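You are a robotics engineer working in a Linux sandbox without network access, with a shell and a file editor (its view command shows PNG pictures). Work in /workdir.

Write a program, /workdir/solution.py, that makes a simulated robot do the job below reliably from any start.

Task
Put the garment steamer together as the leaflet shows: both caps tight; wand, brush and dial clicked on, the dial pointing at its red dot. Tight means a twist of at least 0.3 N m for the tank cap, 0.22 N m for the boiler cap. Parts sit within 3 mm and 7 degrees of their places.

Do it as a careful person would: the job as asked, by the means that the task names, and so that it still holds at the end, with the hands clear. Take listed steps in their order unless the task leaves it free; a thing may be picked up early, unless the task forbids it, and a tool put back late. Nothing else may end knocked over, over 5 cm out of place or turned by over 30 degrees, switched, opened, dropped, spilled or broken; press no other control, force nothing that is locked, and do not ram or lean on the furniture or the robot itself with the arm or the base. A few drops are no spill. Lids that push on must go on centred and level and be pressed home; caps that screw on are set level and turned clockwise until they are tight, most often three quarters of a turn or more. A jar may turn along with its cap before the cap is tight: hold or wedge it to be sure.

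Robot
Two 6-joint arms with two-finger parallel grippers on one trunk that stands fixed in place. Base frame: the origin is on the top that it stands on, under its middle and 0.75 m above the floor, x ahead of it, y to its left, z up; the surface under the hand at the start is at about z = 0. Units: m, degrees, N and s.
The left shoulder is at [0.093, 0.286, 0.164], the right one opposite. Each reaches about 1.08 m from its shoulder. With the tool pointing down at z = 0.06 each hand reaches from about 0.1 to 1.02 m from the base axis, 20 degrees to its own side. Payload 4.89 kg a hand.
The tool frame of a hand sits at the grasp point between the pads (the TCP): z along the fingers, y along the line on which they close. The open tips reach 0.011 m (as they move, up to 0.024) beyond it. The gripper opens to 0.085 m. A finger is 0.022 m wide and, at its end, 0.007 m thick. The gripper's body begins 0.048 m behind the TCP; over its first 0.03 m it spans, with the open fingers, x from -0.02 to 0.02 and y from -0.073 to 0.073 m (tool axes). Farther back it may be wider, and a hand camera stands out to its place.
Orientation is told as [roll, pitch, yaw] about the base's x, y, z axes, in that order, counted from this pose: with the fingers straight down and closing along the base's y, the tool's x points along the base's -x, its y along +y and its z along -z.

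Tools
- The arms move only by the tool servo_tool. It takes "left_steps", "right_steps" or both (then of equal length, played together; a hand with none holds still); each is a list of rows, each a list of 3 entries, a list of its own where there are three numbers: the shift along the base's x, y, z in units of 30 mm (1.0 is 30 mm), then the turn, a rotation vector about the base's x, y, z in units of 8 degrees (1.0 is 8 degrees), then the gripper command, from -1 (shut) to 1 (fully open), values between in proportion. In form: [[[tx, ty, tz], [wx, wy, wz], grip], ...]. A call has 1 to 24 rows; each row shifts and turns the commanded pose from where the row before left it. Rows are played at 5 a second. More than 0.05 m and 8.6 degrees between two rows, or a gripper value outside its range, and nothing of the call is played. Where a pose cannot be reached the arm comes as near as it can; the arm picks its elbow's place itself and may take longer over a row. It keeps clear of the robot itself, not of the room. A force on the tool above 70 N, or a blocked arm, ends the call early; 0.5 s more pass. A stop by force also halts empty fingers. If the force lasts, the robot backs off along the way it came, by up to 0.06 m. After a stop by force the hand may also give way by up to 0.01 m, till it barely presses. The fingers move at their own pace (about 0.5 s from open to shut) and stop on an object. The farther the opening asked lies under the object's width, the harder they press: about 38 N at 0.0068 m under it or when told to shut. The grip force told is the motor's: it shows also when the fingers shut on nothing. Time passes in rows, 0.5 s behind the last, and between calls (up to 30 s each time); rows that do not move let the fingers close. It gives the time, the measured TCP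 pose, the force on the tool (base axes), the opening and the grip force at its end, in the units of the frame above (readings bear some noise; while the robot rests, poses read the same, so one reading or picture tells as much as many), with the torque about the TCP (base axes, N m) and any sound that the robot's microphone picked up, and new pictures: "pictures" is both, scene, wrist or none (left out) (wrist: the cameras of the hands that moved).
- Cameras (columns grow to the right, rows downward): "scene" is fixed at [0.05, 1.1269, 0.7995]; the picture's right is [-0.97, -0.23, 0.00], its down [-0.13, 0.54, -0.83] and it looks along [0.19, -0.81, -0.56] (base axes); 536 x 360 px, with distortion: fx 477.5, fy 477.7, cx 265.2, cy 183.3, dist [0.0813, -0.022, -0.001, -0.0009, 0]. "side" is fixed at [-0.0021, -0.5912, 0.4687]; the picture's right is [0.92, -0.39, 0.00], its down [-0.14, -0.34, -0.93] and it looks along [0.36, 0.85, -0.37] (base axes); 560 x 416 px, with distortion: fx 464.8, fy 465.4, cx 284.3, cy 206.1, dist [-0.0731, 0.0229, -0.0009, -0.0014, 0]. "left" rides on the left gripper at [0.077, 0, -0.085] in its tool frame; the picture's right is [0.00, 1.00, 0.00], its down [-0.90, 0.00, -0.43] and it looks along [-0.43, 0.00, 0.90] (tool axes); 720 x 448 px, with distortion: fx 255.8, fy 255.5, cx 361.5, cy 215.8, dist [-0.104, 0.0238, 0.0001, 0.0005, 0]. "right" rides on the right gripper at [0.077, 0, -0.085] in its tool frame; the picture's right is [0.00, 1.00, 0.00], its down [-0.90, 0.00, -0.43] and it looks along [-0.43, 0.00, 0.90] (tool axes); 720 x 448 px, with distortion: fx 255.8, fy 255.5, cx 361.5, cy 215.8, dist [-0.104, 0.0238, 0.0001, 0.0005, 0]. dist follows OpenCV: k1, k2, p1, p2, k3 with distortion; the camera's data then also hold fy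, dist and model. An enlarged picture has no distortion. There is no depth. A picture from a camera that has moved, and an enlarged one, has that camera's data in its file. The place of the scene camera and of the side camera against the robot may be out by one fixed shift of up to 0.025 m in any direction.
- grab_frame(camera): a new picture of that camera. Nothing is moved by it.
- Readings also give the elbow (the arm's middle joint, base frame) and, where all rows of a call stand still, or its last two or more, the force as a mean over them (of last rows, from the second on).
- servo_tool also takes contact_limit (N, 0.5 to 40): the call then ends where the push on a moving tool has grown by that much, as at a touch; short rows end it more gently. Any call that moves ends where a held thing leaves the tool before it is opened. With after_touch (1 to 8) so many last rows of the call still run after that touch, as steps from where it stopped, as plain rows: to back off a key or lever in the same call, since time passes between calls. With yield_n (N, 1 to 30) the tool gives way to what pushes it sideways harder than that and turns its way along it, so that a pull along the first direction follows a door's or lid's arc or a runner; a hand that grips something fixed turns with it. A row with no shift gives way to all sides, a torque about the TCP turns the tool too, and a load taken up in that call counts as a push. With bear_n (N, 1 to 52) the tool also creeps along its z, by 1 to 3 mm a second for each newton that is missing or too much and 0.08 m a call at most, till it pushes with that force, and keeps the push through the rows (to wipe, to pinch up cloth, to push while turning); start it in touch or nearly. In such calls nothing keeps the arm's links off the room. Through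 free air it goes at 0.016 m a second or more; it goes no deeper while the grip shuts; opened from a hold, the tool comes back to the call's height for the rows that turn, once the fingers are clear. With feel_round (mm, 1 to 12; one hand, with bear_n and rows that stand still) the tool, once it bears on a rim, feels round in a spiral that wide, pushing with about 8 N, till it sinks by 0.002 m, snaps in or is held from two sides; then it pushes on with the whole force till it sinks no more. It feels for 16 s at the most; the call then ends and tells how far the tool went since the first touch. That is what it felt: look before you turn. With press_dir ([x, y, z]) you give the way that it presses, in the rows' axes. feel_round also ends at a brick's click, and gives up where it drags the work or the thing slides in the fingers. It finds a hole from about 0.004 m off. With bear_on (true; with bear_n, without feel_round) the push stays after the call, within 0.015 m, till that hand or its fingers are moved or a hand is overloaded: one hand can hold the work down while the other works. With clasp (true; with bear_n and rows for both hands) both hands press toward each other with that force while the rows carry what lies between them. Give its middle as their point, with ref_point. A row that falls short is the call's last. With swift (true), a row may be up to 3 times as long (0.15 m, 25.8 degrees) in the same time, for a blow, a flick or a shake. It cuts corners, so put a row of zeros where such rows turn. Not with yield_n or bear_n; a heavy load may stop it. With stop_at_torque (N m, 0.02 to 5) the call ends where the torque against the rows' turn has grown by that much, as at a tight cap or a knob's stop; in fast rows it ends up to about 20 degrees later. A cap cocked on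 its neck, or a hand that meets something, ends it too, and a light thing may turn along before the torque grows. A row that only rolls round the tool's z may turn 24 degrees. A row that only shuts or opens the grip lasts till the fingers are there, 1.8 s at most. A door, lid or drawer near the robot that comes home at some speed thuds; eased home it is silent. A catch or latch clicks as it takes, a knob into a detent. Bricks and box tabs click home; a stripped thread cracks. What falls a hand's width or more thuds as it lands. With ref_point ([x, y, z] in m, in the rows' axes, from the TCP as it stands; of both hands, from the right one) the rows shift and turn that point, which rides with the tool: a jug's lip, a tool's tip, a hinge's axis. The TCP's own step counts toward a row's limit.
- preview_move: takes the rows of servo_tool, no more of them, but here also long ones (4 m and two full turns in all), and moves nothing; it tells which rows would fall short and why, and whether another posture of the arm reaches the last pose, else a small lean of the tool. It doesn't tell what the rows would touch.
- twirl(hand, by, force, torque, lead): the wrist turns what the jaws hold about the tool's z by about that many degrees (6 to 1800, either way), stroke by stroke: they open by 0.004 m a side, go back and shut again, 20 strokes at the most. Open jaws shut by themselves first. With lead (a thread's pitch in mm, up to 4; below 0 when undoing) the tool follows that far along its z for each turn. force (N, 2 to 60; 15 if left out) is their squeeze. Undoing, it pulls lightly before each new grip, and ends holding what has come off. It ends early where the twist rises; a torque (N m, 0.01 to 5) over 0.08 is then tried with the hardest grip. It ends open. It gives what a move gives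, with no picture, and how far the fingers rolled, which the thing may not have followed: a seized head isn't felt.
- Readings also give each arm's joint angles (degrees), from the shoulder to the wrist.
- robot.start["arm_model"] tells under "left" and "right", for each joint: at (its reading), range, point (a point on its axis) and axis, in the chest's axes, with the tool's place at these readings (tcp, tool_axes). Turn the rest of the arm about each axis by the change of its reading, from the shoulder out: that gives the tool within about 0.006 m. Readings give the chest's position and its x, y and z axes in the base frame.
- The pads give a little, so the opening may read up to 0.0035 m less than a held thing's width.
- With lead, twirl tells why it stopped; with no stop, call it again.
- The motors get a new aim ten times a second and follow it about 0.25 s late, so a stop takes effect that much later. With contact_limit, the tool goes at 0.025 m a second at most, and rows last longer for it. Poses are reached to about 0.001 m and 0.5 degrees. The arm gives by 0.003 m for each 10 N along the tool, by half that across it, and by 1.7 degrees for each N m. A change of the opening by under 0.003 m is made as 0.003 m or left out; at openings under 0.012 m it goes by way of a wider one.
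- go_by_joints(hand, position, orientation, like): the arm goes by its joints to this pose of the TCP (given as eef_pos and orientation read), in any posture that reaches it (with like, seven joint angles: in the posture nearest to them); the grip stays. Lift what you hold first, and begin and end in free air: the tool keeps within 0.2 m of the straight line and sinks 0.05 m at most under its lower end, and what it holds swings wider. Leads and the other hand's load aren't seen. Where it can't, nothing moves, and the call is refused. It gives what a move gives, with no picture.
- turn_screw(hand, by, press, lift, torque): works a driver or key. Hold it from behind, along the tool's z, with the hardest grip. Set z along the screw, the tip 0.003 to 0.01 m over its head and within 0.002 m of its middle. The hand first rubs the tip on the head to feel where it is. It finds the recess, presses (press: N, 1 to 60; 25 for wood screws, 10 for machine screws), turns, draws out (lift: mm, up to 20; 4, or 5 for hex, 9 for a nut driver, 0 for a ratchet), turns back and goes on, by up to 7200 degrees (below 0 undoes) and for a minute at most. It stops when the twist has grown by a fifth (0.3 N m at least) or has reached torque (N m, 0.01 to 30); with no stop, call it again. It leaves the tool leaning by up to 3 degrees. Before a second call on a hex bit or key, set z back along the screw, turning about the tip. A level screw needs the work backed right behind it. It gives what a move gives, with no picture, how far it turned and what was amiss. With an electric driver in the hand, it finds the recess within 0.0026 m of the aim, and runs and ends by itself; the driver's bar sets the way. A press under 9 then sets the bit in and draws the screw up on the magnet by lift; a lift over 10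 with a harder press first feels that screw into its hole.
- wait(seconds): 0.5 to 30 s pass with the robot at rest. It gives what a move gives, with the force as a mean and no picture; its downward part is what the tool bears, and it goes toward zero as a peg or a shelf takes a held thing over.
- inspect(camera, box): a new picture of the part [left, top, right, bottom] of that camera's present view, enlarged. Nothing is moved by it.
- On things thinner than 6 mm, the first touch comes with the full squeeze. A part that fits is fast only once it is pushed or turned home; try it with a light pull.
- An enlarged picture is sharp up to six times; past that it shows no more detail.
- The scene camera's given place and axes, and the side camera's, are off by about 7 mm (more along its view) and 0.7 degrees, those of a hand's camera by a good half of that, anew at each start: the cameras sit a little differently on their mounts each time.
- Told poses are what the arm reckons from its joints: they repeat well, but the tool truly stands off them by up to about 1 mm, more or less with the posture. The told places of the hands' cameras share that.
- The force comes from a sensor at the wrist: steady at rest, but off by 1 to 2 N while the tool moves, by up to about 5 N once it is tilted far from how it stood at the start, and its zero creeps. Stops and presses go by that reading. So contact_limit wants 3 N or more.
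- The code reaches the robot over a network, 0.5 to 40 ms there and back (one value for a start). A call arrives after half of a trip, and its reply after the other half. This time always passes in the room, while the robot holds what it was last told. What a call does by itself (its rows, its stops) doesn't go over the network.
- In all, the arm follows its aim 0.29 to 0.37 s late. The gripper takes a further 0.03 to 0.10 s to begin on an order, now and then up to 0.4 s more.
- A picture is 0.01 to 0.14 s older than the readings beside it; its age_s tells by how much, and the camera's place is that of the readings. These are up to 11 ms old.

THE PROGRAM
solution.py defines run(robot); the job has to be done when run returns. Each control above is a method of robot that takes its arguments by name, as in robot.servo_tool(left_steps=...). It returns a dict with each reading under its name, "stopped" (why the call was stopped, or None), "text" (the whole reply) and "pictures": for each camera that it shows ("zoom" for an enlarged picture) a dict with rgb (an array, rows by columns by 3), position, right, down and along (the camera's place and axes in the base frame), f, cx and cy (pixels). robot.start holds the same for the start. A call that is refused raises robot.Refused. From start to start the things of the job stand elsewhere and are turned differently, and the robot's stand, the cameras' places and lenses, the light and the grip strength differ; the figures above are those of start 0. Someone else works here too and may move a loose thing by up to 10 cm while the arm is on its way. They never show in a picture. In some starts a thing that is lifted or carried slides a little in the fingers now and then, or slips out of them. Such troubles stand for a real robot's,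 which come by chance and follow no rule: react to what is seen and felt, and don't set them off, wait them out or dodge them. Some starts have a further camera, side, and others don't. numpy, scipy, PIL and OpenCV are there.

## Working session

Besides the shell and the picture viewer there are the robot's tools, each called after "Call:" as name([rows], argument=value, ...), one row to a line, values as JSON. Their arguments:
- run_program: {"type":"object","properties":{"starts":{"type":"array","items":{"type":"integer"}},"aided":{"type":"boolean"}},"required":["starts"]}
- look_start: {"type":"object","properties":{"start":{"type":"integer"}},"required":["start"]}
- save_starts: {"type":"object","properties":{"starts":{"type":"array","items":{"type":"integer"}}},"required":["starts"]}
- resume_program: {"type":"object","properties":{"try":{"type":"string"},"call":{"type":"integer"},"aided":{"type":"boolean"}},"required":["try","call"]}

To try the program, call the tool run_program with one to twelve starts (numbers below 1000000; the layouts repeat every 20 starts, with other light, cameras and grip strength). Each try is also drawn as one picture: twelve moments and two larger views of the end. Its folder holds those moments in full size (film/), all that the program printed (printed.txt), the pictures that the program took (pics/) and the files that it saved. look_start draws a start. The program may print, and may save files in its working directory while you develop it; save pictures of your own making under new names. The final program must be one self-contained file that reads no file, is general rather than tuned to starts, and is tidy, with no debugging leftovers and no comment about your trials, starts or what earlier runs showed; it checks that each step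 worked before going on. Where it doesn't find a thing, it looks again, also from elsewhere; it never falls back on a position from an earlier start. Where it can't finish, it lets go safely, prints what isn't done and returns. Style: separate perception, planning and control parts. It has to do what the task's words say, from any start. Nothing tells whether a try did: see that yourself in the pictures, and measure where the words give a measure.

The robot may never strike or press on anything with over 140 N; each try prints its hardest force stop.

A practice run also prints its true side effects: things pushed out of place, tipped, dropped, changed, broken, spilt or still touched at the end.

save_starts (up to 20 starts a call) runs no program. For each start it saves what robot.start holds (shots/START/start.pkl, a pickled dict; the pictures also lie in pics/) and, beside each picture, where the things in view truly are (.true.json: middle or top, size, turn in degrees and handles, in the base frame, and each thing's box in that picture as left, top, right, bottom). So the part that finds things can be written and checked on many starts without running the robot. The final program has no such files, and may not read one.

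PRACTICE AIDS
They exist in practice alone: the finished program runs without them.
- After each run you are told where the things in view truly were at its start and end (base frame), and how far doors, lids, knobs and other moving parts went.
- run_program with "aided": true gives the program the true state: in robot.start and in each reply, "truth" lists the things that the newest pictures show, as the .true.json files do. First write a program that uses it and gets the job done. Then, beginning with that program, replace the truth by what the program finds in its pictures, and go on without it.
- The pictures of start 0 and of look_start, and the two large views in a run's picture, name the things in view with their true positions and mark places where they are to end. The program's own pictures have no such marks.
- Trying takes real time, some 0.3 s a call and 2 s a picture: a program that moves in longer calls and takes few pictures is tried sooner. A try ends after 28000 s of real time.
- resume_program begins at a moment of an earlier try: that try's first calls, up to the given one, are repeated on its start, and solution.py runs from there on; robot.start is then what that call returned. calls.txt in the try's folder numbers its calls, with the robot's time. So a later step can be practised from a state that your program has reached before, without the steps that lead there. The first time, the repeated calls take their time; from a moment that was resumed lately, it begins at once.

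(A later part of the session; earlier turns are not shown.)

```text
truly, at the end (base frame, m): steamer base middle [0.293, 0.107, 0.036], turned -114.0 degrees; limescale trap middle [0.308, 0.085, 0.06], turned -115.0 degrees; seal ring middle [0.308, 0.086, 0.054], turned -74.0 degrees; water tank middle [0.317, 0.162, 0.091], turned -113.0 degrees; filter cartridge middle [0.318, 0.161, 0.112], turned -93.0 degrees; boiler cap middle [0.307, 0.086, 0.075], turned 87.0 degrees; steam dial middle [0.247, 0.078, 0.059], turned -114.0 degrees; tank cap middle [0.317, 0.162, 0.137], turned -139.0 degrees; steam wand middle [0.283, 0.031, 0.118], turned -114.0 degrees; fabric brush middle [0.279, 0.033, 0.18], turned -114.0 degrees; wand tray middle [0.325, -0.1, 0.011], turned -90.0 degrees; front flap middle [0.579, 0.165, 0.127], turned to 0.0 degrees (shut 0.0, open 90.0); tank tray middle [0.325, 0.3, 0.012], turned -90.0 degrees; front flap middle [0.573, 0.166, 0.043], turned to 0.0 degrees (shut 0.0, open 90.0); steamer leaflet middle [0.69, 0.108, 0.3], turned -90.0 degrees; bagged grey top middle [0.279, -0.341, 0.033], turned -91.0 degrees
truly, parts that move: front flap turns from 0 (shut) to 90 (open) degrees: 0 at the start, 0 to 0 on the way, 0 at the end; front flap turns from 0 (shut) to 90 (open) degrees: 0 at the start, 0 to 0 on the way, 0 at the end; front flap turns from 0 (shut) to 90 (open) degrees: 0 at the start, 0 to 0 on the way, 0 at the end; front flap turns from 0 (shut) to 90 (open) degrees: 0 at the start, 0 to 0 on the way, 0 at the end; front flap turns from 0 (shut) to 90 (open) degrees: 0 at the start, 0 to 0 on the way, 0 at the end; front flap turns from 0 (shut) to 90 (open) degrees: 0 at the start, 0 to 0 on the way, 0 at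 the end; front flap turns from 0 (shut) to 90 (open) degrees: 0 at the start, 0 to 0 on the way, 0 at the end; dust flap turns from 0 (shut) to 60 (open) degrees: 0 at the start, 0 to 0 on the way, 0 at the end
limescale trap: fitted
seal ring: fitted
boiler cap: fitted
dial: fitted
water tank: fitted
filter: fitted
tank cap: fitted
wand: fitted
brush: fitted
The steamer is put together.

start 183: the program ran to its end; ended at 500 s after 265 calls; force stops 0; side effects: none; picture: runs/068_start183/film.png
truly, at the start (base frame, m): steamer base middle [0.204, 0.108, 0.036], turned 23.0 degrees; limescale trap middle [0.245, 0.328, 0.032], turned -90.0 degrees; seal ring middle [0.224, -0.094, 0.008], turned -176.0 degrees; water tank middle [0.415, 0.3, 0.045], turned -90.0 degrees; filter cartridge middle [0.33, 0.326, 0.039], turned -90.0 degrees; boiler cap middle [0.291, -0.053, 0.022], turned -17.0 degrees; steam dial middle [0.211, 0.282, 0.012], turned -140.0 degrees; tank cap middle [0.285, 0.28, 0.02], turned -90.0 degrees; steam wand middle [0.433, -0.088, 0.072], turned -94.0 degrees; fabric brush middle [0.364, -0.083, 0.013], turned -94.0 degrees; front flap middle [0.575, 0.523, 0.379], turned to 0.0 degrees (shut 0.0, open 90.0); front flap middle [0.569, 0.506, 0.462], turned to 0.0 degrees (shut 0.0, open 90.0); front flap middle [0.57, 0.533, 0.295], turned to 0.0 degrees (shut 0.0, open 90.0); steamer leaflet middle [0.69, 0.108, 0.3], turned -90.0 degrees; front flap middle [0.569, 0.498, 0.546], turned to 0.0 degrees (shut 0.0, open 90.0); front flap middle [0.572, 0.537, 0.211], turned to 0.0 degrees (shut 0.0, open 90.0)
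truly, at the end (base frame, m): steamer base middle [0.203, 0.106, 0.036], turned 15.0 degrees; limescale trap middle [0.21, 0.132, 0.06], turned -103.0 degrees; seal ring middle [0.211, 0.132, 0.054], turned 179.0 degrees; water tank middle [0.145, 0.091, 0.091], turned 16.0 degrees; filter cartridge middle [0.144, 0.091, 0.112], turned -86.0 degrees; boiler cap middle [0.211, 0.131, 0.075], turned 152.0 degrees; steam dial middle [0.254, 0.089, 0.059], turned 15.0 degrees; tank cap middle [0.145, 0.091, 0.137], turned 51.0 degrees; steam wand middle [0.269, 0.146, 0.118], turned 15.0 degrees; fabric brush middle [0.27, 0.142, 0.18], turned 15.0 degrees; tank tray middle [0.325, 0.3, 0.012], turned -90.0 degrees; front flap middle [0.579, 0.165, 0.127], turned to 0.0 degrees (shut 0.0, open 90.0); wand tray middle [0.333, -0.081, 0.011], turned -94.0 degrees; front flap middle [0.573, 0.166, 0.043], turned to 0.0 degrees (shut 0.0, open 90.0); steamer leaflet middle [0.69, 0.108, 0.3], turned -90.0 degrees
truly, parts that move: front flap turns from 0 (shut) to 90 (open) degrees: 0 at the start, 0 to 0 on the way, 0 at the end; front flap turns from 0 (shut) to 90 (open) degrees: 0 at the start, 0 to 0 on the way, 0 at the end; front flap turns from 0 (shut) to 90 (open) degrees: 0 at the start, 0 to 0 on the way, 0 at the end; front flap turns from 0 (shut) to 90 (open) degrees: 0 at the start, 0 to 0 on the way, 0 at the end; front flap turns from 0 (shut) to 90 (open) degrees: 0 at the start, 0 to 0 on the way, 0 at the end; front flap turns from 0 (shut) to 90 (open) degrees: 0 at the start, 0 to 0 on the way, 0 at the end; front flap turns from 0 (shut) to 90 (open) degrees: 0 at the start, 0 to 0 on the way, 0 at the end; mailer box lid turns from 0 (shut) to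 112 (open) degrees: -0 at the start, -0 to -0 on the way, -0 at the end
limescale trap: fitted
seal ring: fitted
boiler cap: fitted
dial: fitted
water tank: fitted
filter: fitted
tank cap: fitted
wand: fitted
brush: fitted
The steamer is put together.

start 184: the program ran to its end; ended at 473 s after 267 calls; force stops 0; side effects: none; picture: runs/068_start184/film.png
truly, at the start (base frame, m): steamer base middle [0.304, 0.106, 0.036], turned -64.0 degrees; limescale trap middle [0.245, 0.328, 0.032], turned -90.0 degrees; seal ring middle [0.225, -0.084, 0.008], turned -89.0 degrees; water tank middle [0.415, 0.3, 0.045], turned -90.0 degrees; filter cartridge middle [0.33, 0.326, 0.039], turned -90.0 degrees; boiler cap middle [0.297, -0.083, 0.022], turned -89.0 degrees; steam dial middle [0.211, 0.282, 0.012], turned -140.0 degrees; tank cap middle [0.285, 0.28, 0.02], turned -90.0 degrees; steam wand middle [0.433, -0.081, 0.072], turned -89.0 degrees; fabric brush middle [0.364, -0.082, 0.013], turned -89.0 degrees; front flap middle [0.575, 0.523, 0.379], turned to 0.0 degrees (shut 0.0, open 90.0); front flap middle [0.57, 0.533, 0.295], turned to 0.0 degrees (shut 0.0, open 90.0); front flap middle [0.569, 0.506, 0.462], turned to 0.0 degrees (shut 0.0, open 90.0); front flap middle [0.572, 0.537, 0.211], turned to 0.0 degrees (shut 0.0, open 90.0); front flap middle [0.569, 0.498, 0.546], turned to 0.0 degrees (shut 0.0, open 90.0); front flap middle [0.579, 0.165, 0.127], turned to 0.0 degrees (shut 0.0, open 90.0)
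truly, at the end (base frame, m): steamer base middle [0.3, 0.103, 0.036], turned -71.0 degrees; limescale trap middle [0.325, 0.097, 0.06], turned -109.0 degrees; seal ring middle [0.325, 0.097, 0.054], turned -142.0 degrees; water tank middle [0.28, 0.159, 0.091], turned -70.0 degrees; filter cartridge middle [0.281, 0.159, 0.112], turned -96.0 degrees; boiler cap middle [0.325, 0.097, 0.075], turned -45.0 degrees; steam dial middle [0.286, 0.05, 0.059], turned -72.0 degrees; tank cap middle [0.28, 0.159, 0.137], turned -158.0 degrees; steam wand middle [0.345, 0.04, 0.118], turned -71.0 degrees; fabric brush middle [0.341, 0.038, 0.18], turned -71.0 degrees; wand tray middle [0.333, -0.082, 0.011], turned -89.0 degrees; front flap middle [0.579, 0.165, 0.127], turned to 0.0 degrees (shut 0.0, open 90.0); steamer leaflet middle [0.69, 0.108, 0.3], turned -90.0 degrees; front flap middle [0.573, 0.166, 0.043], turned to 0.0 degrees (shut 0.0, open 90.0); tank tray middle [0.325, 0.3, 0.012], turned -90.0 degrees; dust flap middle [0.73, -0.003, 0.132], turned to 0.0 degrees (shut 0.0, open 60.0)
truly, parts that move: front flap turns from 0 (shut) to 90 (open) degrees: 0 at the start, 0 to 0 on the way, 0 at the end; front flap turns from 0 (shut) to 90 (open) degrees: 0 at the start, 0 to 0 on the way, 0 at the end; front flap turns from 0 (shut) to 90 (open) degrees: 0 at the start, 0 to 0 on the way, 0 at the end; front flap turns from 0 (shut) to 90 (open) degrees: 0 at the start, 0 to 0 on the way, 0 at the end; front flap turns from 0 (shut) to 90 (open) degrees: 0 at the start, 0 to 0 on the way, 0 at the end; front flap turns from 0 (shut) to 90 (open) degrees: 0 at the start, 0 to 0 on the way, 0 at the end; front flap turns from 0 (shut) to 90 (open) degrees: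 0 at the start, 0 to 0 on the way, 0 at the end; mailer box lid turns from 0 (shut) to 112 (open) degrees: -0 at the start, -0 to -0 on the way, -0 at the end
limescale trap: fitted
seal ring: fitted
boiler cap: fitted
dial: fitted
water tank: fitted
filter: fitted
tank cap: fitted
wand: fitted
brush: fitted
The steamer is put together.

start 185: the program ran to its end; ended at 476 s after 266 calls; force stops 0; side effects: none; picture: runs/068_start185/film.png
truly, at the start (base frame, m): steamer base middle [0.242, 0.126, 0.036], turned -179.0 degrees; limescale trap middle [0.245, 0.328, 0.032], turned -90.0 degrees; seal ring middle [0.227, -0.088, 0.008], turned -93.0 degrees; water tank middle [0.415, 0.3, 0.045], turned -90.0 degrees; filter cartridge middle [0.33, 0.326, 0.039], turned -90.0 degrees; boiler cap middle [0.298, -0.075, 0.022], turned -93.0 degrees; steam dial middle [0.211, 0.282, 0.012], turned -140.0 degrees; tank cap middle [0.285, 0.28, 0.02], turned -90.0 degrees; steam wand middle [0.434, -0.097, 0.072], turned -93.0 degrees; fabric brush middle [0.366, -0.094, 0.013], turned -93.0 degrees; front flap middle [0.57, 0.533, 0.295], turned to 0.0 degrees (shut 0.0, open 90.0); front flap middle [0.572, 0.537, 0.211], turned to 0.0 degrees (shut 0.0, open 90.0); front flap middle [0.578, 0.54, 0.127], turned to 0.0 degrees (shut 0.0, open 90.0); steamer leaflet middle [0.698, 0.104, 0.3], turned -90.0 degrees; front flap middle [0.588, 0.161, 0.127], turned to 0.0 degrees (shut 0.0, open 90.0); mailer box middle [0.718, 0.533, 0.294], turned -90.0 degrees
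truly, at the end (base frame, m): steamer base middle [0.24, 0.131, 0.036], turned 174.0 degrees; limescale trap middle [0.224, 0.11, 0.06], turned -105.0 degrees; seal ring middle [0.224, 0.111, 0.054], turned -88.0 degrees; water tank middle [0.299, 0.125, 0.091], turned 175.0 degrees; filter cartridge middle [0.3, 0.125, 0.112], turned -104.0 degrees; boiler cap middle [0.224, 0.11, 0.075], turned -49.0 degrees; steam dial middle [0.198, 0.165, 0.059], turned 174.0 degrees; tank cap middle [0.299, 0.125, 0.137], turned -142.0 degrees; steam wand middle [0.164, 0.116, 0.118], turned 174.0 degrees; fabric brush middle [0.164, 0.12, 0.18], turned 173.0 degrees; tank tray middle [0.325, 0.3, 0.012], turned -90.0 degrees; wand tray middle [0.335, -0.092, 0.011], turned -93.0 degrees
truly, parts that move: front flap turns from 0 (shut) to 90 (open) degrees: 0 at the start, 0 to 0 on the way, 0 at the end; front flap turns from 0 (shut) to 90 (open) degrees: 0 at the start, 0 to 0 on the way, 0 at the end; front flap turns from 0 (shut) to 90 (open) degrees: 0 at the start, 0 to 0 on the way, 0 at the end; front flap turns from 0 (shut) to 90 (open) degrees: 0 at the start, 0 to 0 on the way, 0 at the end; mailer box lid turns from 0 (shut) to 112 (open) degrees: -0 at the start, -0 to -0 on the way, -0 at the end; front flap turns from 0 (shut) to 90 (open) degrees: 0 at the start, 0 to 0 on the way, 0 at the end; front flap turns from 0 (shut) to 90 (open) degrees: 0 at the start, 0 to 0 on the way, 0 at the end; front flap turns from 0 (shut) to 90 (open) degrees: 0 at the start, 0 to 0 on the way, 0 at the end
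limescale trap: fitted
seal ring: fitted
boiler cap: fitted
dial: fitted
water tank: fitted
filter: fitted
tank cap: fitted
wand: fitted
brush: fitted
The steamer is put together.

start 186: the program ran to its end; ended at 549 s after 292 calls; force stops 0; side effects: none; picture: runs/068_start186/film.png
truly, at the start (base frame, m): steamer base middle [0.306, 0.1, 0.036], turned -57.0 degrees; limescale trap middle [0.245, 0.328, 0.032], turned -90.0 degrees; seal ring middle [0.217, -0.1, 0.008], turned -90.0 degrees; water tank middle [0.415, 0.3, 0.045], turned -90.0 degrees; filter cartridge middle [0.33, 0.326, 0.039], turned -90.0 degrees; boiler cap middle [0.289, -0.1, 0.022], turned -90.0 degrees; steam dial middle [0.211, 0.282, 0.012], turned -140.0 degrees; tank cap middle [0.285, 0.28, 0.02], turned -90.0 degrees; steam wand middle [0.425, -0.1, 0.072], turned -90.0 degrees; fabric brush middle [0.357, -0.1, 0.013], turned -90.0 degrees; steamer leaflet middle [0.69, 0.108, 0.3], turned -90.0 degrees; front flap middle [0.575, 0.523, 0.379], turned to 0.0 degrees (shut 0.0, open 90.0); front flap middle [0.57, 0.533, 0.295], turned to 0.0 degrees (shut 0.0, open 90.0); dust flap middle [0.73, -0.003, 0.132], turned to 0.0 degrees (shut 0.0, open 60.0); front flap middle [0.569, 0.506, 0.462], turned to 0.0 degrees (shut 0.0, open 90.0); front flap middle [0.572, 0.537, 0.211], turned to 0.0 degrees (shut 0.0, open 90.0)
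truly, at the end (base frame, m): steamer base middle [0.304, 0.099, 0.036], turned -64.0 degrees; limescale trap middle [0.331, 0.097, 0.06], turned -114.0 degrees; seal ring middle [0.33, 0.096, 0.054], turned -44.0 degrees; water tank middle [0.278, 0.153, 0.091], turned -63.0 degrees; filter cartridge middle [0.277, 0.153, 0.112], turned -98.0 degrees; boiler cap middle [0.33, 0.096, 0.075], turned 79.0 degrees; steam dial middle [0.297, 0.045, 0.059], turned -64.0 degrees; tank cap middle [0.278, 0.153, 0.137], turned -147.0 degrees; steam wand middle [0.357, 0.042, 0.118], turned -65.0 degrees; fabric brush middle [0.353, 0.04, 0.18], turned -65.0 degrees; front flap middle [0.579, 0.165, 0.127], turned to 0.0 degrees (shut 0.0, open 90.0); wand tray middle [0.325, -0.1, 0.011], turned -90.0 degrees; steamer leaflet middle [0.69, 0.108, 0.3], turned -90.0 degrees; front flap middle [0.573, 0.166, 0.043], turned to 0.0 degrees (shut 0.0, open 90.0); tank tray middle [0.325, 0.3, 0.012], turned -90.0 degrees; dust flap middle [0.73, -0.003, 0.132], turned to 0.0 degrees (shut 0.0, open 60.0)
truly, parts that move: front flap turns from 0 (shut) to 90 (open) degrees: 0 at the start, 0 to 0 on the way, 0 at the end; front flap turns from 0 (shut) to 90 (open) degrees: 0 at the start, 0 to 0 on the way, 0 at the end; dust flap turns from 0 (shut) to 60 (open) degrees: 0 at the start, 0 to 0 on the way, 0 at the end; front flap turns from 0 (shut) to 90 (open) degrees: 0 at the start, 0 to 0 on the way, 0 at the end; front flap turns from 0 (shut) to 90 (open) degrees: 0 at the start, 0 to 0 on the way, 0 at the end; front flap turns from 0 (shut) to 90 (open) degrees: 0 at the start, 0 to 0 on the way, 0 at the end; front flap turns from 0 (shut) to 90 (open) degrees: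 0 at the start, 0 to 0 on the way, 0 at the end; front flap turns from 0 (shut) to 90 (open) degrees: 0 at the start, 0 to 0 on the way, 0 at the end
limescale trap: fitted
seal ring: fitted
boiler cap: fitted
dial: fitted
water tank: fitted
filter: stopped in row 5 (right hand): the held thing left the tool; the commanded pose is now the measured one
filter: fitted
tank cap: fitted
wand: fitted
brush: fitted
The steamer is put together.

start 187: the program ran to its end; ended at 485 s after 266 calls; force stops 0; side effects: none; picture: runs/068_start187/film.png
truly, at the start (base frame, m): steamer base middle [0.223, 0.058, 0.036], turned -177.0 degrees; limescale trap middle [0.245, 0.278, 0.032], turned -90.0 degrees; seal ring middle [0.223, -0.127, 0.008], turned -91.0 degrees; water tank middle [0.415, 0.25, 0.045], turned -90.0 degrees; filter cartridge middle [0.33, 0.276, 0.039], turned -90.0 degrees; boiler cap middle [0.295, -0.127, 0.022], turned -91.0 degrees; steam dial middle [0.211, 0.232, 0.012], turned -140.0 degrees; tank cap middle [0.285, 0.23, 0.02], turned -90.0 degrees; steam wand middle [0.431, -0.129, 0.072], turned -91.0 degrees; fabric brush middle [0.363, -0.128, 0.013], turned -91.0 degrees; front flap middle [0.57, 0.483, 0.295], turned to 0.0 degrees (shut 0.0, open 90.0); front flap middle [0.575, 0.473, 0.379], turned to 0.0 degrees (shut 0.0, open 90.0); front flap middle [0.572, 0.487, 0.211], turned to 0.0 degrees (shut 0.0, open 90.0); steamer leaflet middle [0.69, 0.058, 0.3], turned -90.0 degrees; front flap middle [0.579, 0.115, 0.127], turned to 0.0 degrees (shut 0.0, open 90.0); front flap middle [0.569, 0.456, 0.462], turned to 0.0 degrees (shut 0.0, open 90.0)
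truly, at the end (base frame, m): steamer base middle [0.222, 0.057, 0.036], turned 179.0 degrees; limescale trap middle [0.208, 0.036, 0.06], turned -101.0 degrees; seal ring middle [0.207, 0.034, 0.054], turned -81.0 degrees; water tank middle [0.282, 0.056, 0.091], turned -180.0 degrees; filter cartridge middle [0.281, 0.057, 0.112], turned -98.0 degrees; boiler cap middle [0.207, 0.035, 0.075], turned -39.0 degrees; steam dial middle [0.177, 0.088, 0.059], turned 179.0 degrees; tank cap middle [0.282, 0.056, 0.137], turned -144.0 degrees; steam wand middle [0.147, 0.036, 0.118], turned 179.0 degrees; fabric brush middle [0.147, 0.04, 0.18], turned 179.0 degrees; wand tray middle [0.331, -0.128, 0.011], turned -91.0 degrees; tank tray middle [0.325, 0.25, 0.012], turned -90.0 degrees
truly, parts that move: front flap turns from 0 (shut) to 90 (open) degrees: 0 at the start, 0 to 0 on the way, 0 at the end; front flap turns from 0 (shut) to 90 (open) degrees: 0 at the start, 0 to 0 on the way, 0 at the end; front flap turns from 0 (shut) to 90 (open) degrees: 0 at the start, 0 to 0 on the way, 0 at the end; front flap turns from 0 (shut) to 90 (open) degrees: 0 at the start, 0 to 0 on the way, 0 at the end; front flap turns from 0 (shut) to 90 (open) degrees: 0 at the start, 0 to 0 on the way, 0 at the end; front flap turns from 0 (shut) to 90 (open) degrees: 0 at the start, 0 to 0 on the way, 0 at the end; front flap turns from 0 (shut) to 90 (open) degrees: 0 at the start, 0 to 0 on the way, 0 at the end; front flap turns from 0 (shut) to 90 (open) degrees: 0 at the start, 0 to 0 on the way, 0 at the end
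limescale trap: fitted
seal ring: fitted
boiler cap: fitted
dial: fitted
water tank: fitted
filter: fitted
tank cap: fitted
wand: fitted
brush: fitted
The steamer is put together.

start 188: the program ran to its end; ended at 494 s after 264 calls; force stops 0; side effects: none; picture: runs/068_start188/film.png
truly, at the start (base frame, m): steamer base middle [0.316, 0.089, 0.036], turned 47.0 degrees; limescale trap middle [0.245, 0.328, 0.032], turned -90.0 degrees; seal ring middle [0.22, -0.104, 0.008], turned -68.0 degrees; water tank middle [0.415, 0.3, 0.045], turned -90.0 degrees; filter cartridge middle [0.33, 0.326, 0.039], turned -90.0 degrees; boiler cap middle [0.293, -0.09, 0.022], turned -90.0 degrees; steam dial middle [0.211, 0.282, 0.012], turned -140.0 degrees; tank cap middle [0.285, 0.28, 0.02], turned -90.0 degrees; steam wand middle [0.429, -0.092, 0.072], turned -90.0 degrees; fabric brush middle [0.36, -0.091, 0.013], turned -90.0 degrees; front flap middle [0.57, 0.533, 0.295], turned to 0.0 degrees (shut 0.0, open 90.0); front flap middle [0.575, 0.523, 0.379], turned to 0.0 degrees (shut 0.0, open 90.0); front flap middle [0.572, 0.537, 0.211], turned to 0.0 degrees (shut 0.0, open 90.0); front flap middle [0.569, 0.506, 0.462], turned to 0.0 degrees (shut 0.0, open 90.0); steamer leaflet middle [0.69, 0.108, 0.3], turned -90.0 degrees; front flap middle [0.578, 0.54, 0.127], turned to 0.0 degrees (shut 0.0, open 90.0)
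truly, at the end (base frame, m): steamer base middle [0.318, 0.085, 0.036], turned 39.0 degrees; limescale trap middle [0.315, 0.111, 0.06], turned -113.0 degrees; seal ring middle [0.315, 0.11, 0.054], turned -46.0 degrees; water tank middle [0.271, 0.048, 0.091], turned 40.0 degrees; filter cartridge middle [0.272, 0.049, 0.112], turned -112.0 degrees; boiler cap middle [0.315, 0.111, 0.075], turned -41.0 degrees; steam dial middle [0.372, 0.09, 0.059], turned 39.0 degrees; tank cap middle [0.271, 0.048, 0.137], turned -60.0 degrees; steam wand middle [0.362, 0.149, 0.118], turned 39.0 degrees; fabric brush middle [0.365, 0.145, 0.18], turned 39.0 degrees; front flap middle [0.579, 0.165, 0.127], turned to 0.0 degrees (shut 0.0, open 90.0); front flap middle [0.573, 0.166, 0.043], turned to 0.0 degrees (shut 0.0, open 90.0); tank tray middle [0.325, 0.3, 0.012], turned -90.0 degrees; steamer leaflet middle [0.69, 0.108, 0.3], turned -90.0 degrees; wand tray middle [0.329, -0.091, 0.011], turned -90.0 degrees; mailer box lid middle [0.728, 0.164, 0.166], turned to -0.0 degrees (shut 0.0, open 112.0)
truly, parts that move: front flap turns from 0 (shut) to 90 (open) degrees: 0 at the start, 0 to 0 on the way, 0 at the end; front flap turns from 0 (shut) to 90 (open) degrees: 0 at the start, 0 to 0 on the way, 0 at the end; front flap turns from 0 (shut) to 90 (open) degrees: 0 at the start, 0 to 0 on the way, 0 at the end; front flap turns from 0 (shut) to 90 (open) degrees: 0 at the start, 0 to 0 on the way, 0 at the end; front flap turns from 0 (shut) to 90 (open) degrees: 0 at the start, 0 to 0 on the way, 0 at the end; front flap turns from 0 (shut) to 90 (open) degrees: 0 at the start, 0 to 0 on the way, 0 at the end; front flap turns from 0 (shut) to 90 (open) degrees: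 0 at the start, 0 to 0 on the way, 0 at the end; front flap turns from 0 (shut) to 90 (open) degrees: 0 at the start, 0 to 0 on the way, 0 at the end
limescale trap: fitted
seal ring: fitted
boiler cap: fitted
dial: fitted
water tank: fitted
filter: fitted
tank cap: fitted
wand: fitted
brush: fitted
The steamer is put together.

start 189: the program ran to its end; ended at 530 s after 289 calls; force stops 0; side effects: none; picture: runs/068_start189/film.png
truly, at the start (base frame, m): steamer base middle [0.309, 0.113, 0.036], turned 19.0 degrees; limescale trap middle [0.245, 0.328, 0.032], turned -90.0 degrees; seal ring middle [0.224, -0.091, 0.008], turned -91.0 degrees; water tank middle [0.415, 0.3, 0.045], turned -90.0 degrees; filter cartridge middle [0.33, 0.326, 0.039], turned -90.0 degrees; boiler cap middle [0.301, -0.109, 0.022], turned 5.0 degrees; steam dial middle [0.211, 0.282, 0.012], turned -140.0 degrees; tank cap middle [0.285, 0.28, 0.02], turned -90.0 degrees; steam wand middle [0.432, -0.095, 0.072], turned -91.0 degrees; fabric brush middle [0.364, -0.094, 0.013], turned -91.0 degrees; front flap middle [0.57, 0.533, 0.295], turned to 0.0 degrees (shut 0.0, open 90.0); front flap middle [0.575, 0.523, 0.379], turned to 0.0 degrees (shut 0.0, open 90.0); front flap middle [0.572, 0.537, 0.211], turned to 0.0 degrees (shut 0.0, open 90.0); front flap middle [0.569, 0.506, 0.462], turned to 0.0 degrees (shut 0.0, open 90.0); mailer box lid middle [0.718, 0.533, 0.334], turned to -0.0 degrees (shut 0.0, open 112.0); front flap middle [0.578, 0.54, 0.127], turned to 0.0 degrees (shut 0.0, open 90.0)
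truly, at the end (base frame, m): steamer base middle [0.308, 0.114, 0.036], turned 16.0 degrees; limescale trap middle [0.316, 0.14, 0.06], turned -103.0 degrees; seal ring middle [0.316, 0.139, 0.054], turned -84.0 degrees; water tank middle [0.251, 0.097, 0.091], turned 17.0 degrees; filter cartridge middle [0.25, 0.097, 0.112], turned -94.0 degrees; boiler cap middle [0.316, 0.139, 0.075], turned -177.0 degrees; steam dial middle [0.36, 0.098, 0.059], turned 16.0 degrees; tank cap middle [0.251, 0.097, 0.137], turned 40.0 degrees; steam wand middle [0.373, 0.156, 0.118], turned 17.0 degrees; fabric brush middle [0.374, 0.152, 0.18], turned 16.0 degrees; front flap middle [0.579, 0.165, 0.127], turned to 0.0 degrees (shut 0.0, open 90.0); front flap middle [0.573, 0.166, 0.043], turned to 0.0 degrees (shut 0.0, open 90.0); steamer leaflet middle [0.69, 0.108, 0.3], turned -90.0 degrees; tank tray middle [0.325, 0.3, 0.012], turned -90.0 degrees; wand tray middle [0.332, -0.093, 0.011], turned -91.0 degrees; mailer box lid middle [0.728, 0.164, 0.166], turned to -0.0 degrees (shut 0.0, open 112.0)
truly, parts that move: front flap turns from 0 (shut) to 90 (open) degrees: 0 at the start, 0 to 0 on the way, 0 at the end; front flap turns from 0 (shut) to 90 (open) degrees: 0 at the start, 0 to 0 on the way, 0 at the end; front flap turns from 0 (shut) to 90 (open) degrees: 0 at the start, 0 to 0 on the way, 0 at the end; front flap turns from 0 (shut) to 90 (open) degrees: 0 at the start, 0 to 0 on the way, 0 at the end; mailer box lid turns from 0 (shut) to 112 (open) degrees: -0 at the start, -0 to -0 on the way, -0 at the end; front flap turns from 0 (shut) to 90 (open) degrees: 0 at the start, 0 to 0 on the way, 0 at the end; front flap turns from 0 (shut) to 90 (open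) degrees: 0 at the start, 0 to 0 on the way, 0 at the end; front flap turns from 0 (shut) to 90 (open) degrees: 0 at the start, 0 to 0 on the way, 0 at the end
limescale trap: fitted
seal ring: fitted
boiler cap: it is not home
boiler cap: fitted
dial: fitted
water tank: fitted
filter: fitted
tank cap: fitted
wand: fitted
brush: fitted
The steamer is put together.

start 190: the program ran to its end; ended at 482 s after 268 calls; force stops 0; side effects: none; picture: runs/068_start190/film.png
truly, at the start (base frame, m): steamer base middle [0.317, 0.093, 0.036], turned -100.0 degrees; limescale trap middle [0.245, 0.328, 0.032], turned -90.0 degrees; seal ring middle [0.217, -0.1, 0.008], turned -90.0 degrees; water tank middle [0.415, 0.3, 0.045], turned -90.0 degrees; filter cartridge middle [0.33, 0.326, 0.039], turned -90.0 degrees; boiler cap middle [0.289, -0.1, 0.022], turned -90.0 degrees; steam dial middle [0.211, 0.282, 0.012], turned -140.0 degrees; tank cap middle [0.285, 0.28, 0.02], turned -90.0 degrees; steam wand middle [0.425, -0.1, 0.072], turned -90.0 degrees; fabric brush middle [0.357, -0.1, 0.013], turned -90.0 degrees; front flap middle [0.57, 0.533, 0.295], turned to 0.0 degrees (shut 0.0, open 90.0); front flap middle [0.572, 0.537, 0.211], turned to 0.0 degrees (shut 0.0, open 90.0); front flap middle [0.575, 0.523, 0.379], turned to 0.0 degrees (shut 0.0, open 90.0); front flap middle [0.578, 0.54, 0.127], turned to 0.0 degrees (shut 0.0, open 90.0); front flap middle [0.569, 0.506, 0.462], turned to 0.0 degrees (shut 0.0, open 90.0); steamer leaflet middle [0.69, 0.108, 0.3], turned -90.0 degrees
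truly, at the end (base frame, m): steamer base middle [0.315, 0.09, 0.036], turned -95.0 degrees; limescale trap middle [0.337, 0.074, 0.06], turned -105.0 degrees; seal ring middle [0.336, 0.075, 0.054], turned -165.0 degrees; water tank middle [0.32, 0.15, 0.091], turned -94.0 degrees; filter cartridge middle [0.319, 0.15, 0.112], turned -94.0 degrees; boiler cap middle [0.336, 0.074, 0.075], turned 81.0 degrees; steam dial middle [0.282, 0.047, 0.059], turned -94.0 degrees; tank cap middle [0.32, 0.15, 0.137], turned 129.0 degrees; steam wand middle [0.331, 0.014, 0.118], turned -95.0 degrees; fabric brush middle [0.327, 0.015, 0.18], turned -95.0 degrees; wand tray middle [0.325, -0.1, 0.011], turned -90.0 degrees; front flap middle [0.579, 0.165, 0.127], turned to 0.0 degrees (shut 0.0, open 90.0); steamer leaflet middle [0.69, 0.108, 0.3], turned -90.0 degrees; front flap middle [0.573, 0.166, 0.043], turned to 0.0 degrees (shut 0.0, open 90.0); tank tray middle [0.325, 0.3, 0.012], turned -90.0 degrees; dust flap middle [0.73, -0.003, 0.132], turned to 0.0 degrees (shut 0.0, open 60.0)
truly, parts that move: front flap turns from 0 (shut) to 90 (open) degrees: 0 at the start, 0 to 0 on the way, 0 at the end; front flap turns from 0 (shut) to 90 (open) degrees: 0 at the start, 0 to 0 on the way, 0 at the end; front flap turns from 0 (shut) to 90 (open) degrees: 0 at the start, 0 to 0 on the way, 0 at the end; front flap turns from 0 (shut) to 90 (open) degrees: 0 at the start, 0 to 0 on the way, 0 at the end; front flap turns from 0 (shut) to 90 (open) degrees: 0 at the start, 0 to 0 on the way, 0 at the end; front flap turns from 0 (shut) to 90 (open) degrees: 0 at the start, 0 to 0 on the way, 0 at the end; front flap turns from 0 (shut) to 90 (open) degrees: 0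 at the start, 0 to 0 on the way, 0 at the end; front flap turns from 0 (shut) to 90 (open) degrees: 0 at the start, 0 to 0 on the way, 0 at the end
limescale trap: fitted
seal ring: fitted
boiler cap: fitted
dial: fitted
water tank: fitted
filter: fitted
tank cap: fitted
wand: fitted
brush: fitted
The steamer is put together.
```

```bash
cd /workdir && cmp solution.py work/clean.py && echo same && wc -l solution.py && python -m py_compile solution.py && echo ok && ls runs | tail -15 && grep -n "open(\|imwrite\|np.load\|pickle\|truth" solution.py
```

```text
same
1876 solution.py
ok
066_start177
066_start178
067_start18
068_start179
068_start180
068_start181
068_start182
068_start183
068_start184
068_start185
068_start186
068_start187
068_start188
068_start189
068_start190
```

View /workdir/runs/068_start189/film.png

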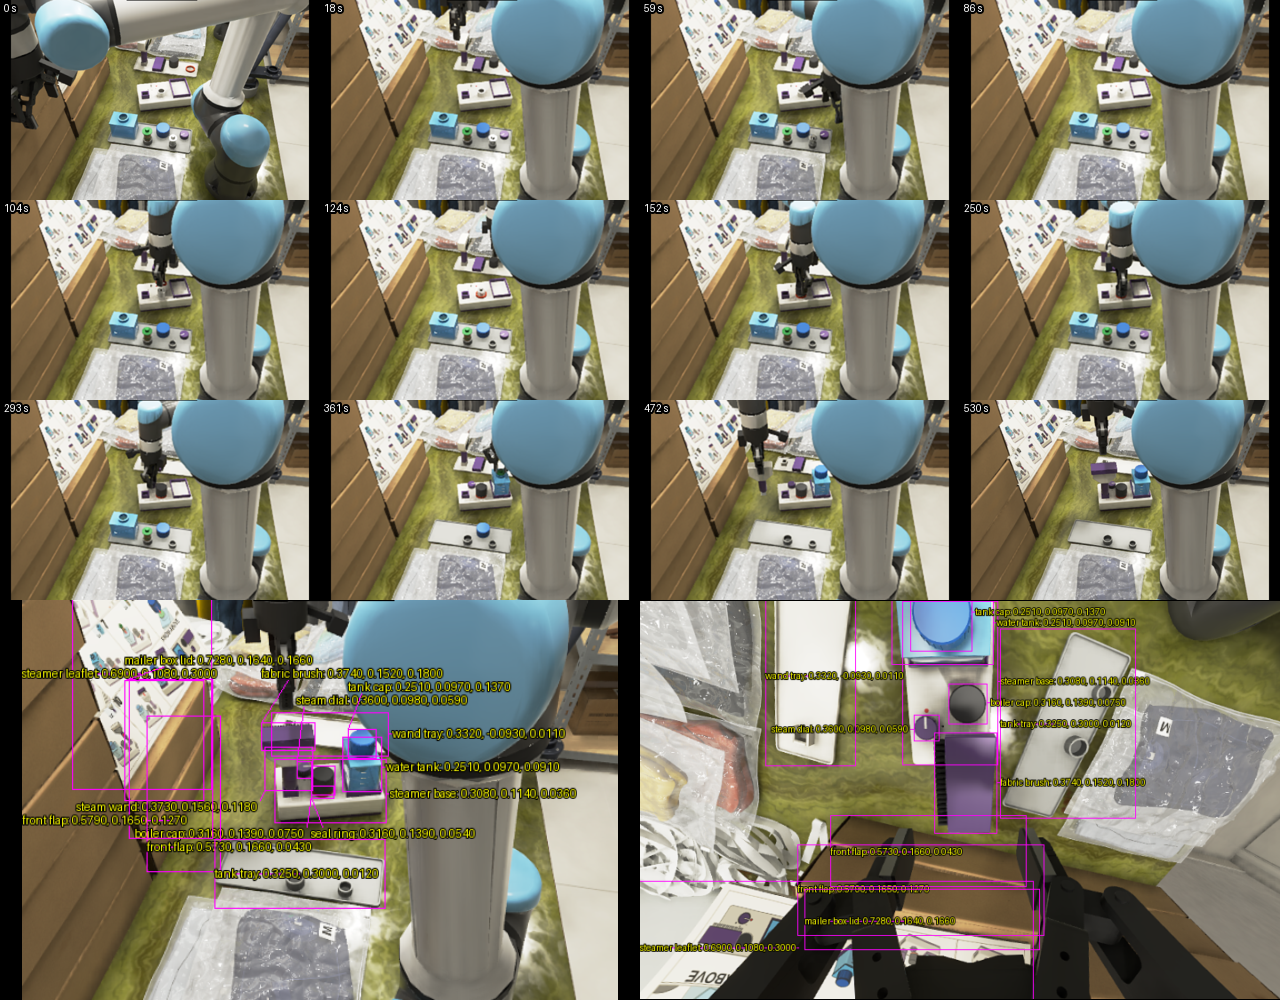

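View /workdir/runs/068_start180/film.png

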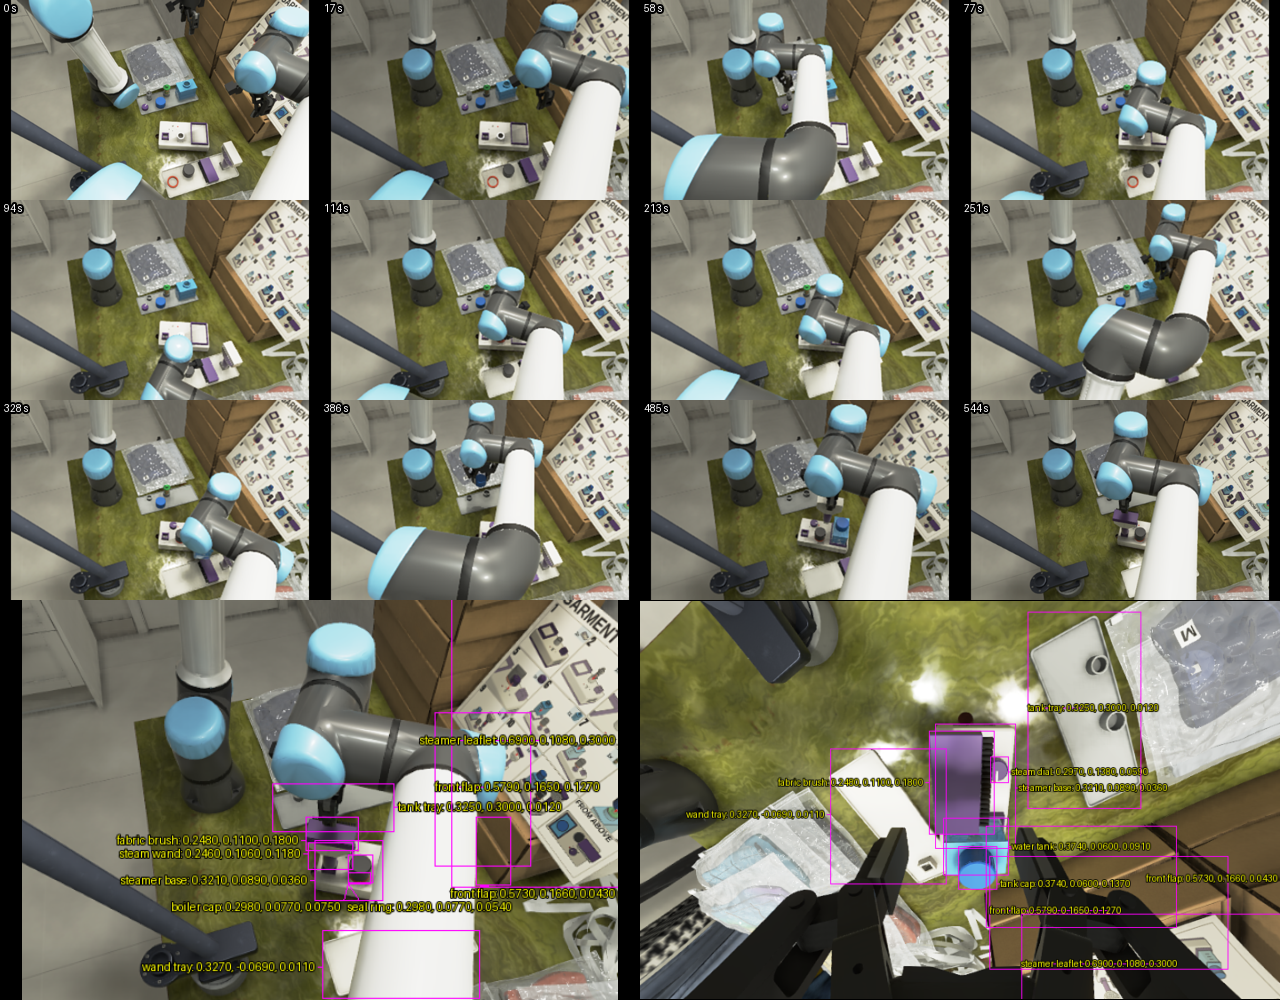

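View /workdir/runs/068_start186/film.png

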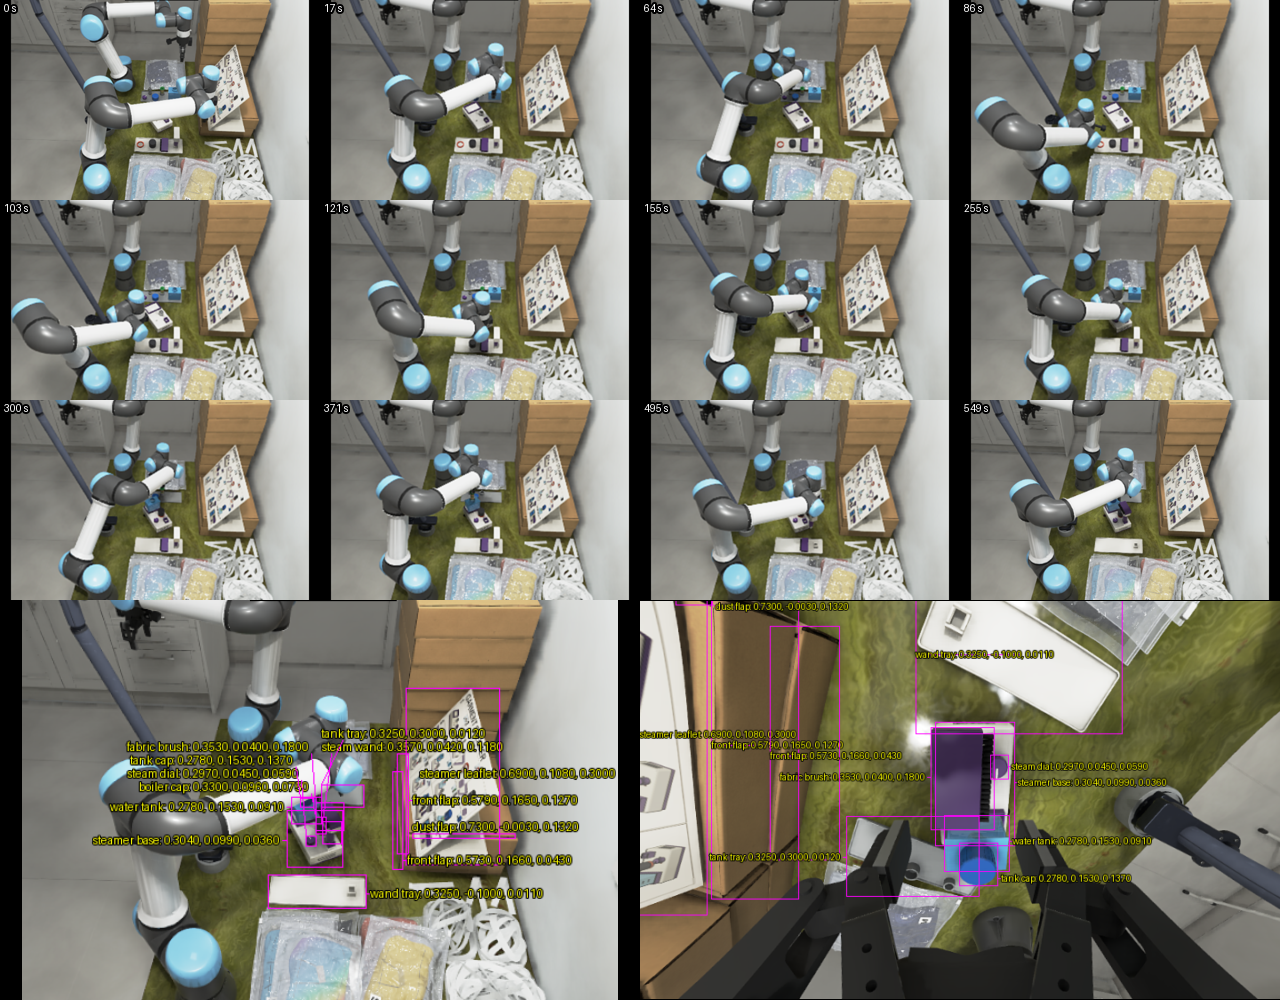

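```bash
cd /workdir && for n in 180 186 189; do echo "== $n"; cat runs/068_start$n/printed.txt; done
```

```text
== 180
limescale trap: fitted
seal ring: fitted
boiler cap: fitted
dial: fitted
water tank: stopped in row 4 (right hand): the held thing left the tool; the commanded pose is now the measured one
water tank: fitted
filter: fitted
tank cap: fitted
wand: fitted
brush: fitted
The steamer is put together.
== 186
limescale trap: fitted
seal ring: fitted
boiler cap: fitted
dial: fitted
water tank: fitted
filter: stopped in row 5 (right hand): the held thing left the tool; the commanded pose is now the measured one
filter: fitted
tank cap: fitted
wand: fitted
brush: fitted
The steamer is put together.
== 189
limescale trap: fitted
seal ring: fitted
boiler cap: it is not home
boiler cap: fitted
dial: fitted
water tank: fitted
filter: fitted
tank cap: fitted
wand: fitted
brush: fitted
The steamer is put together.
```

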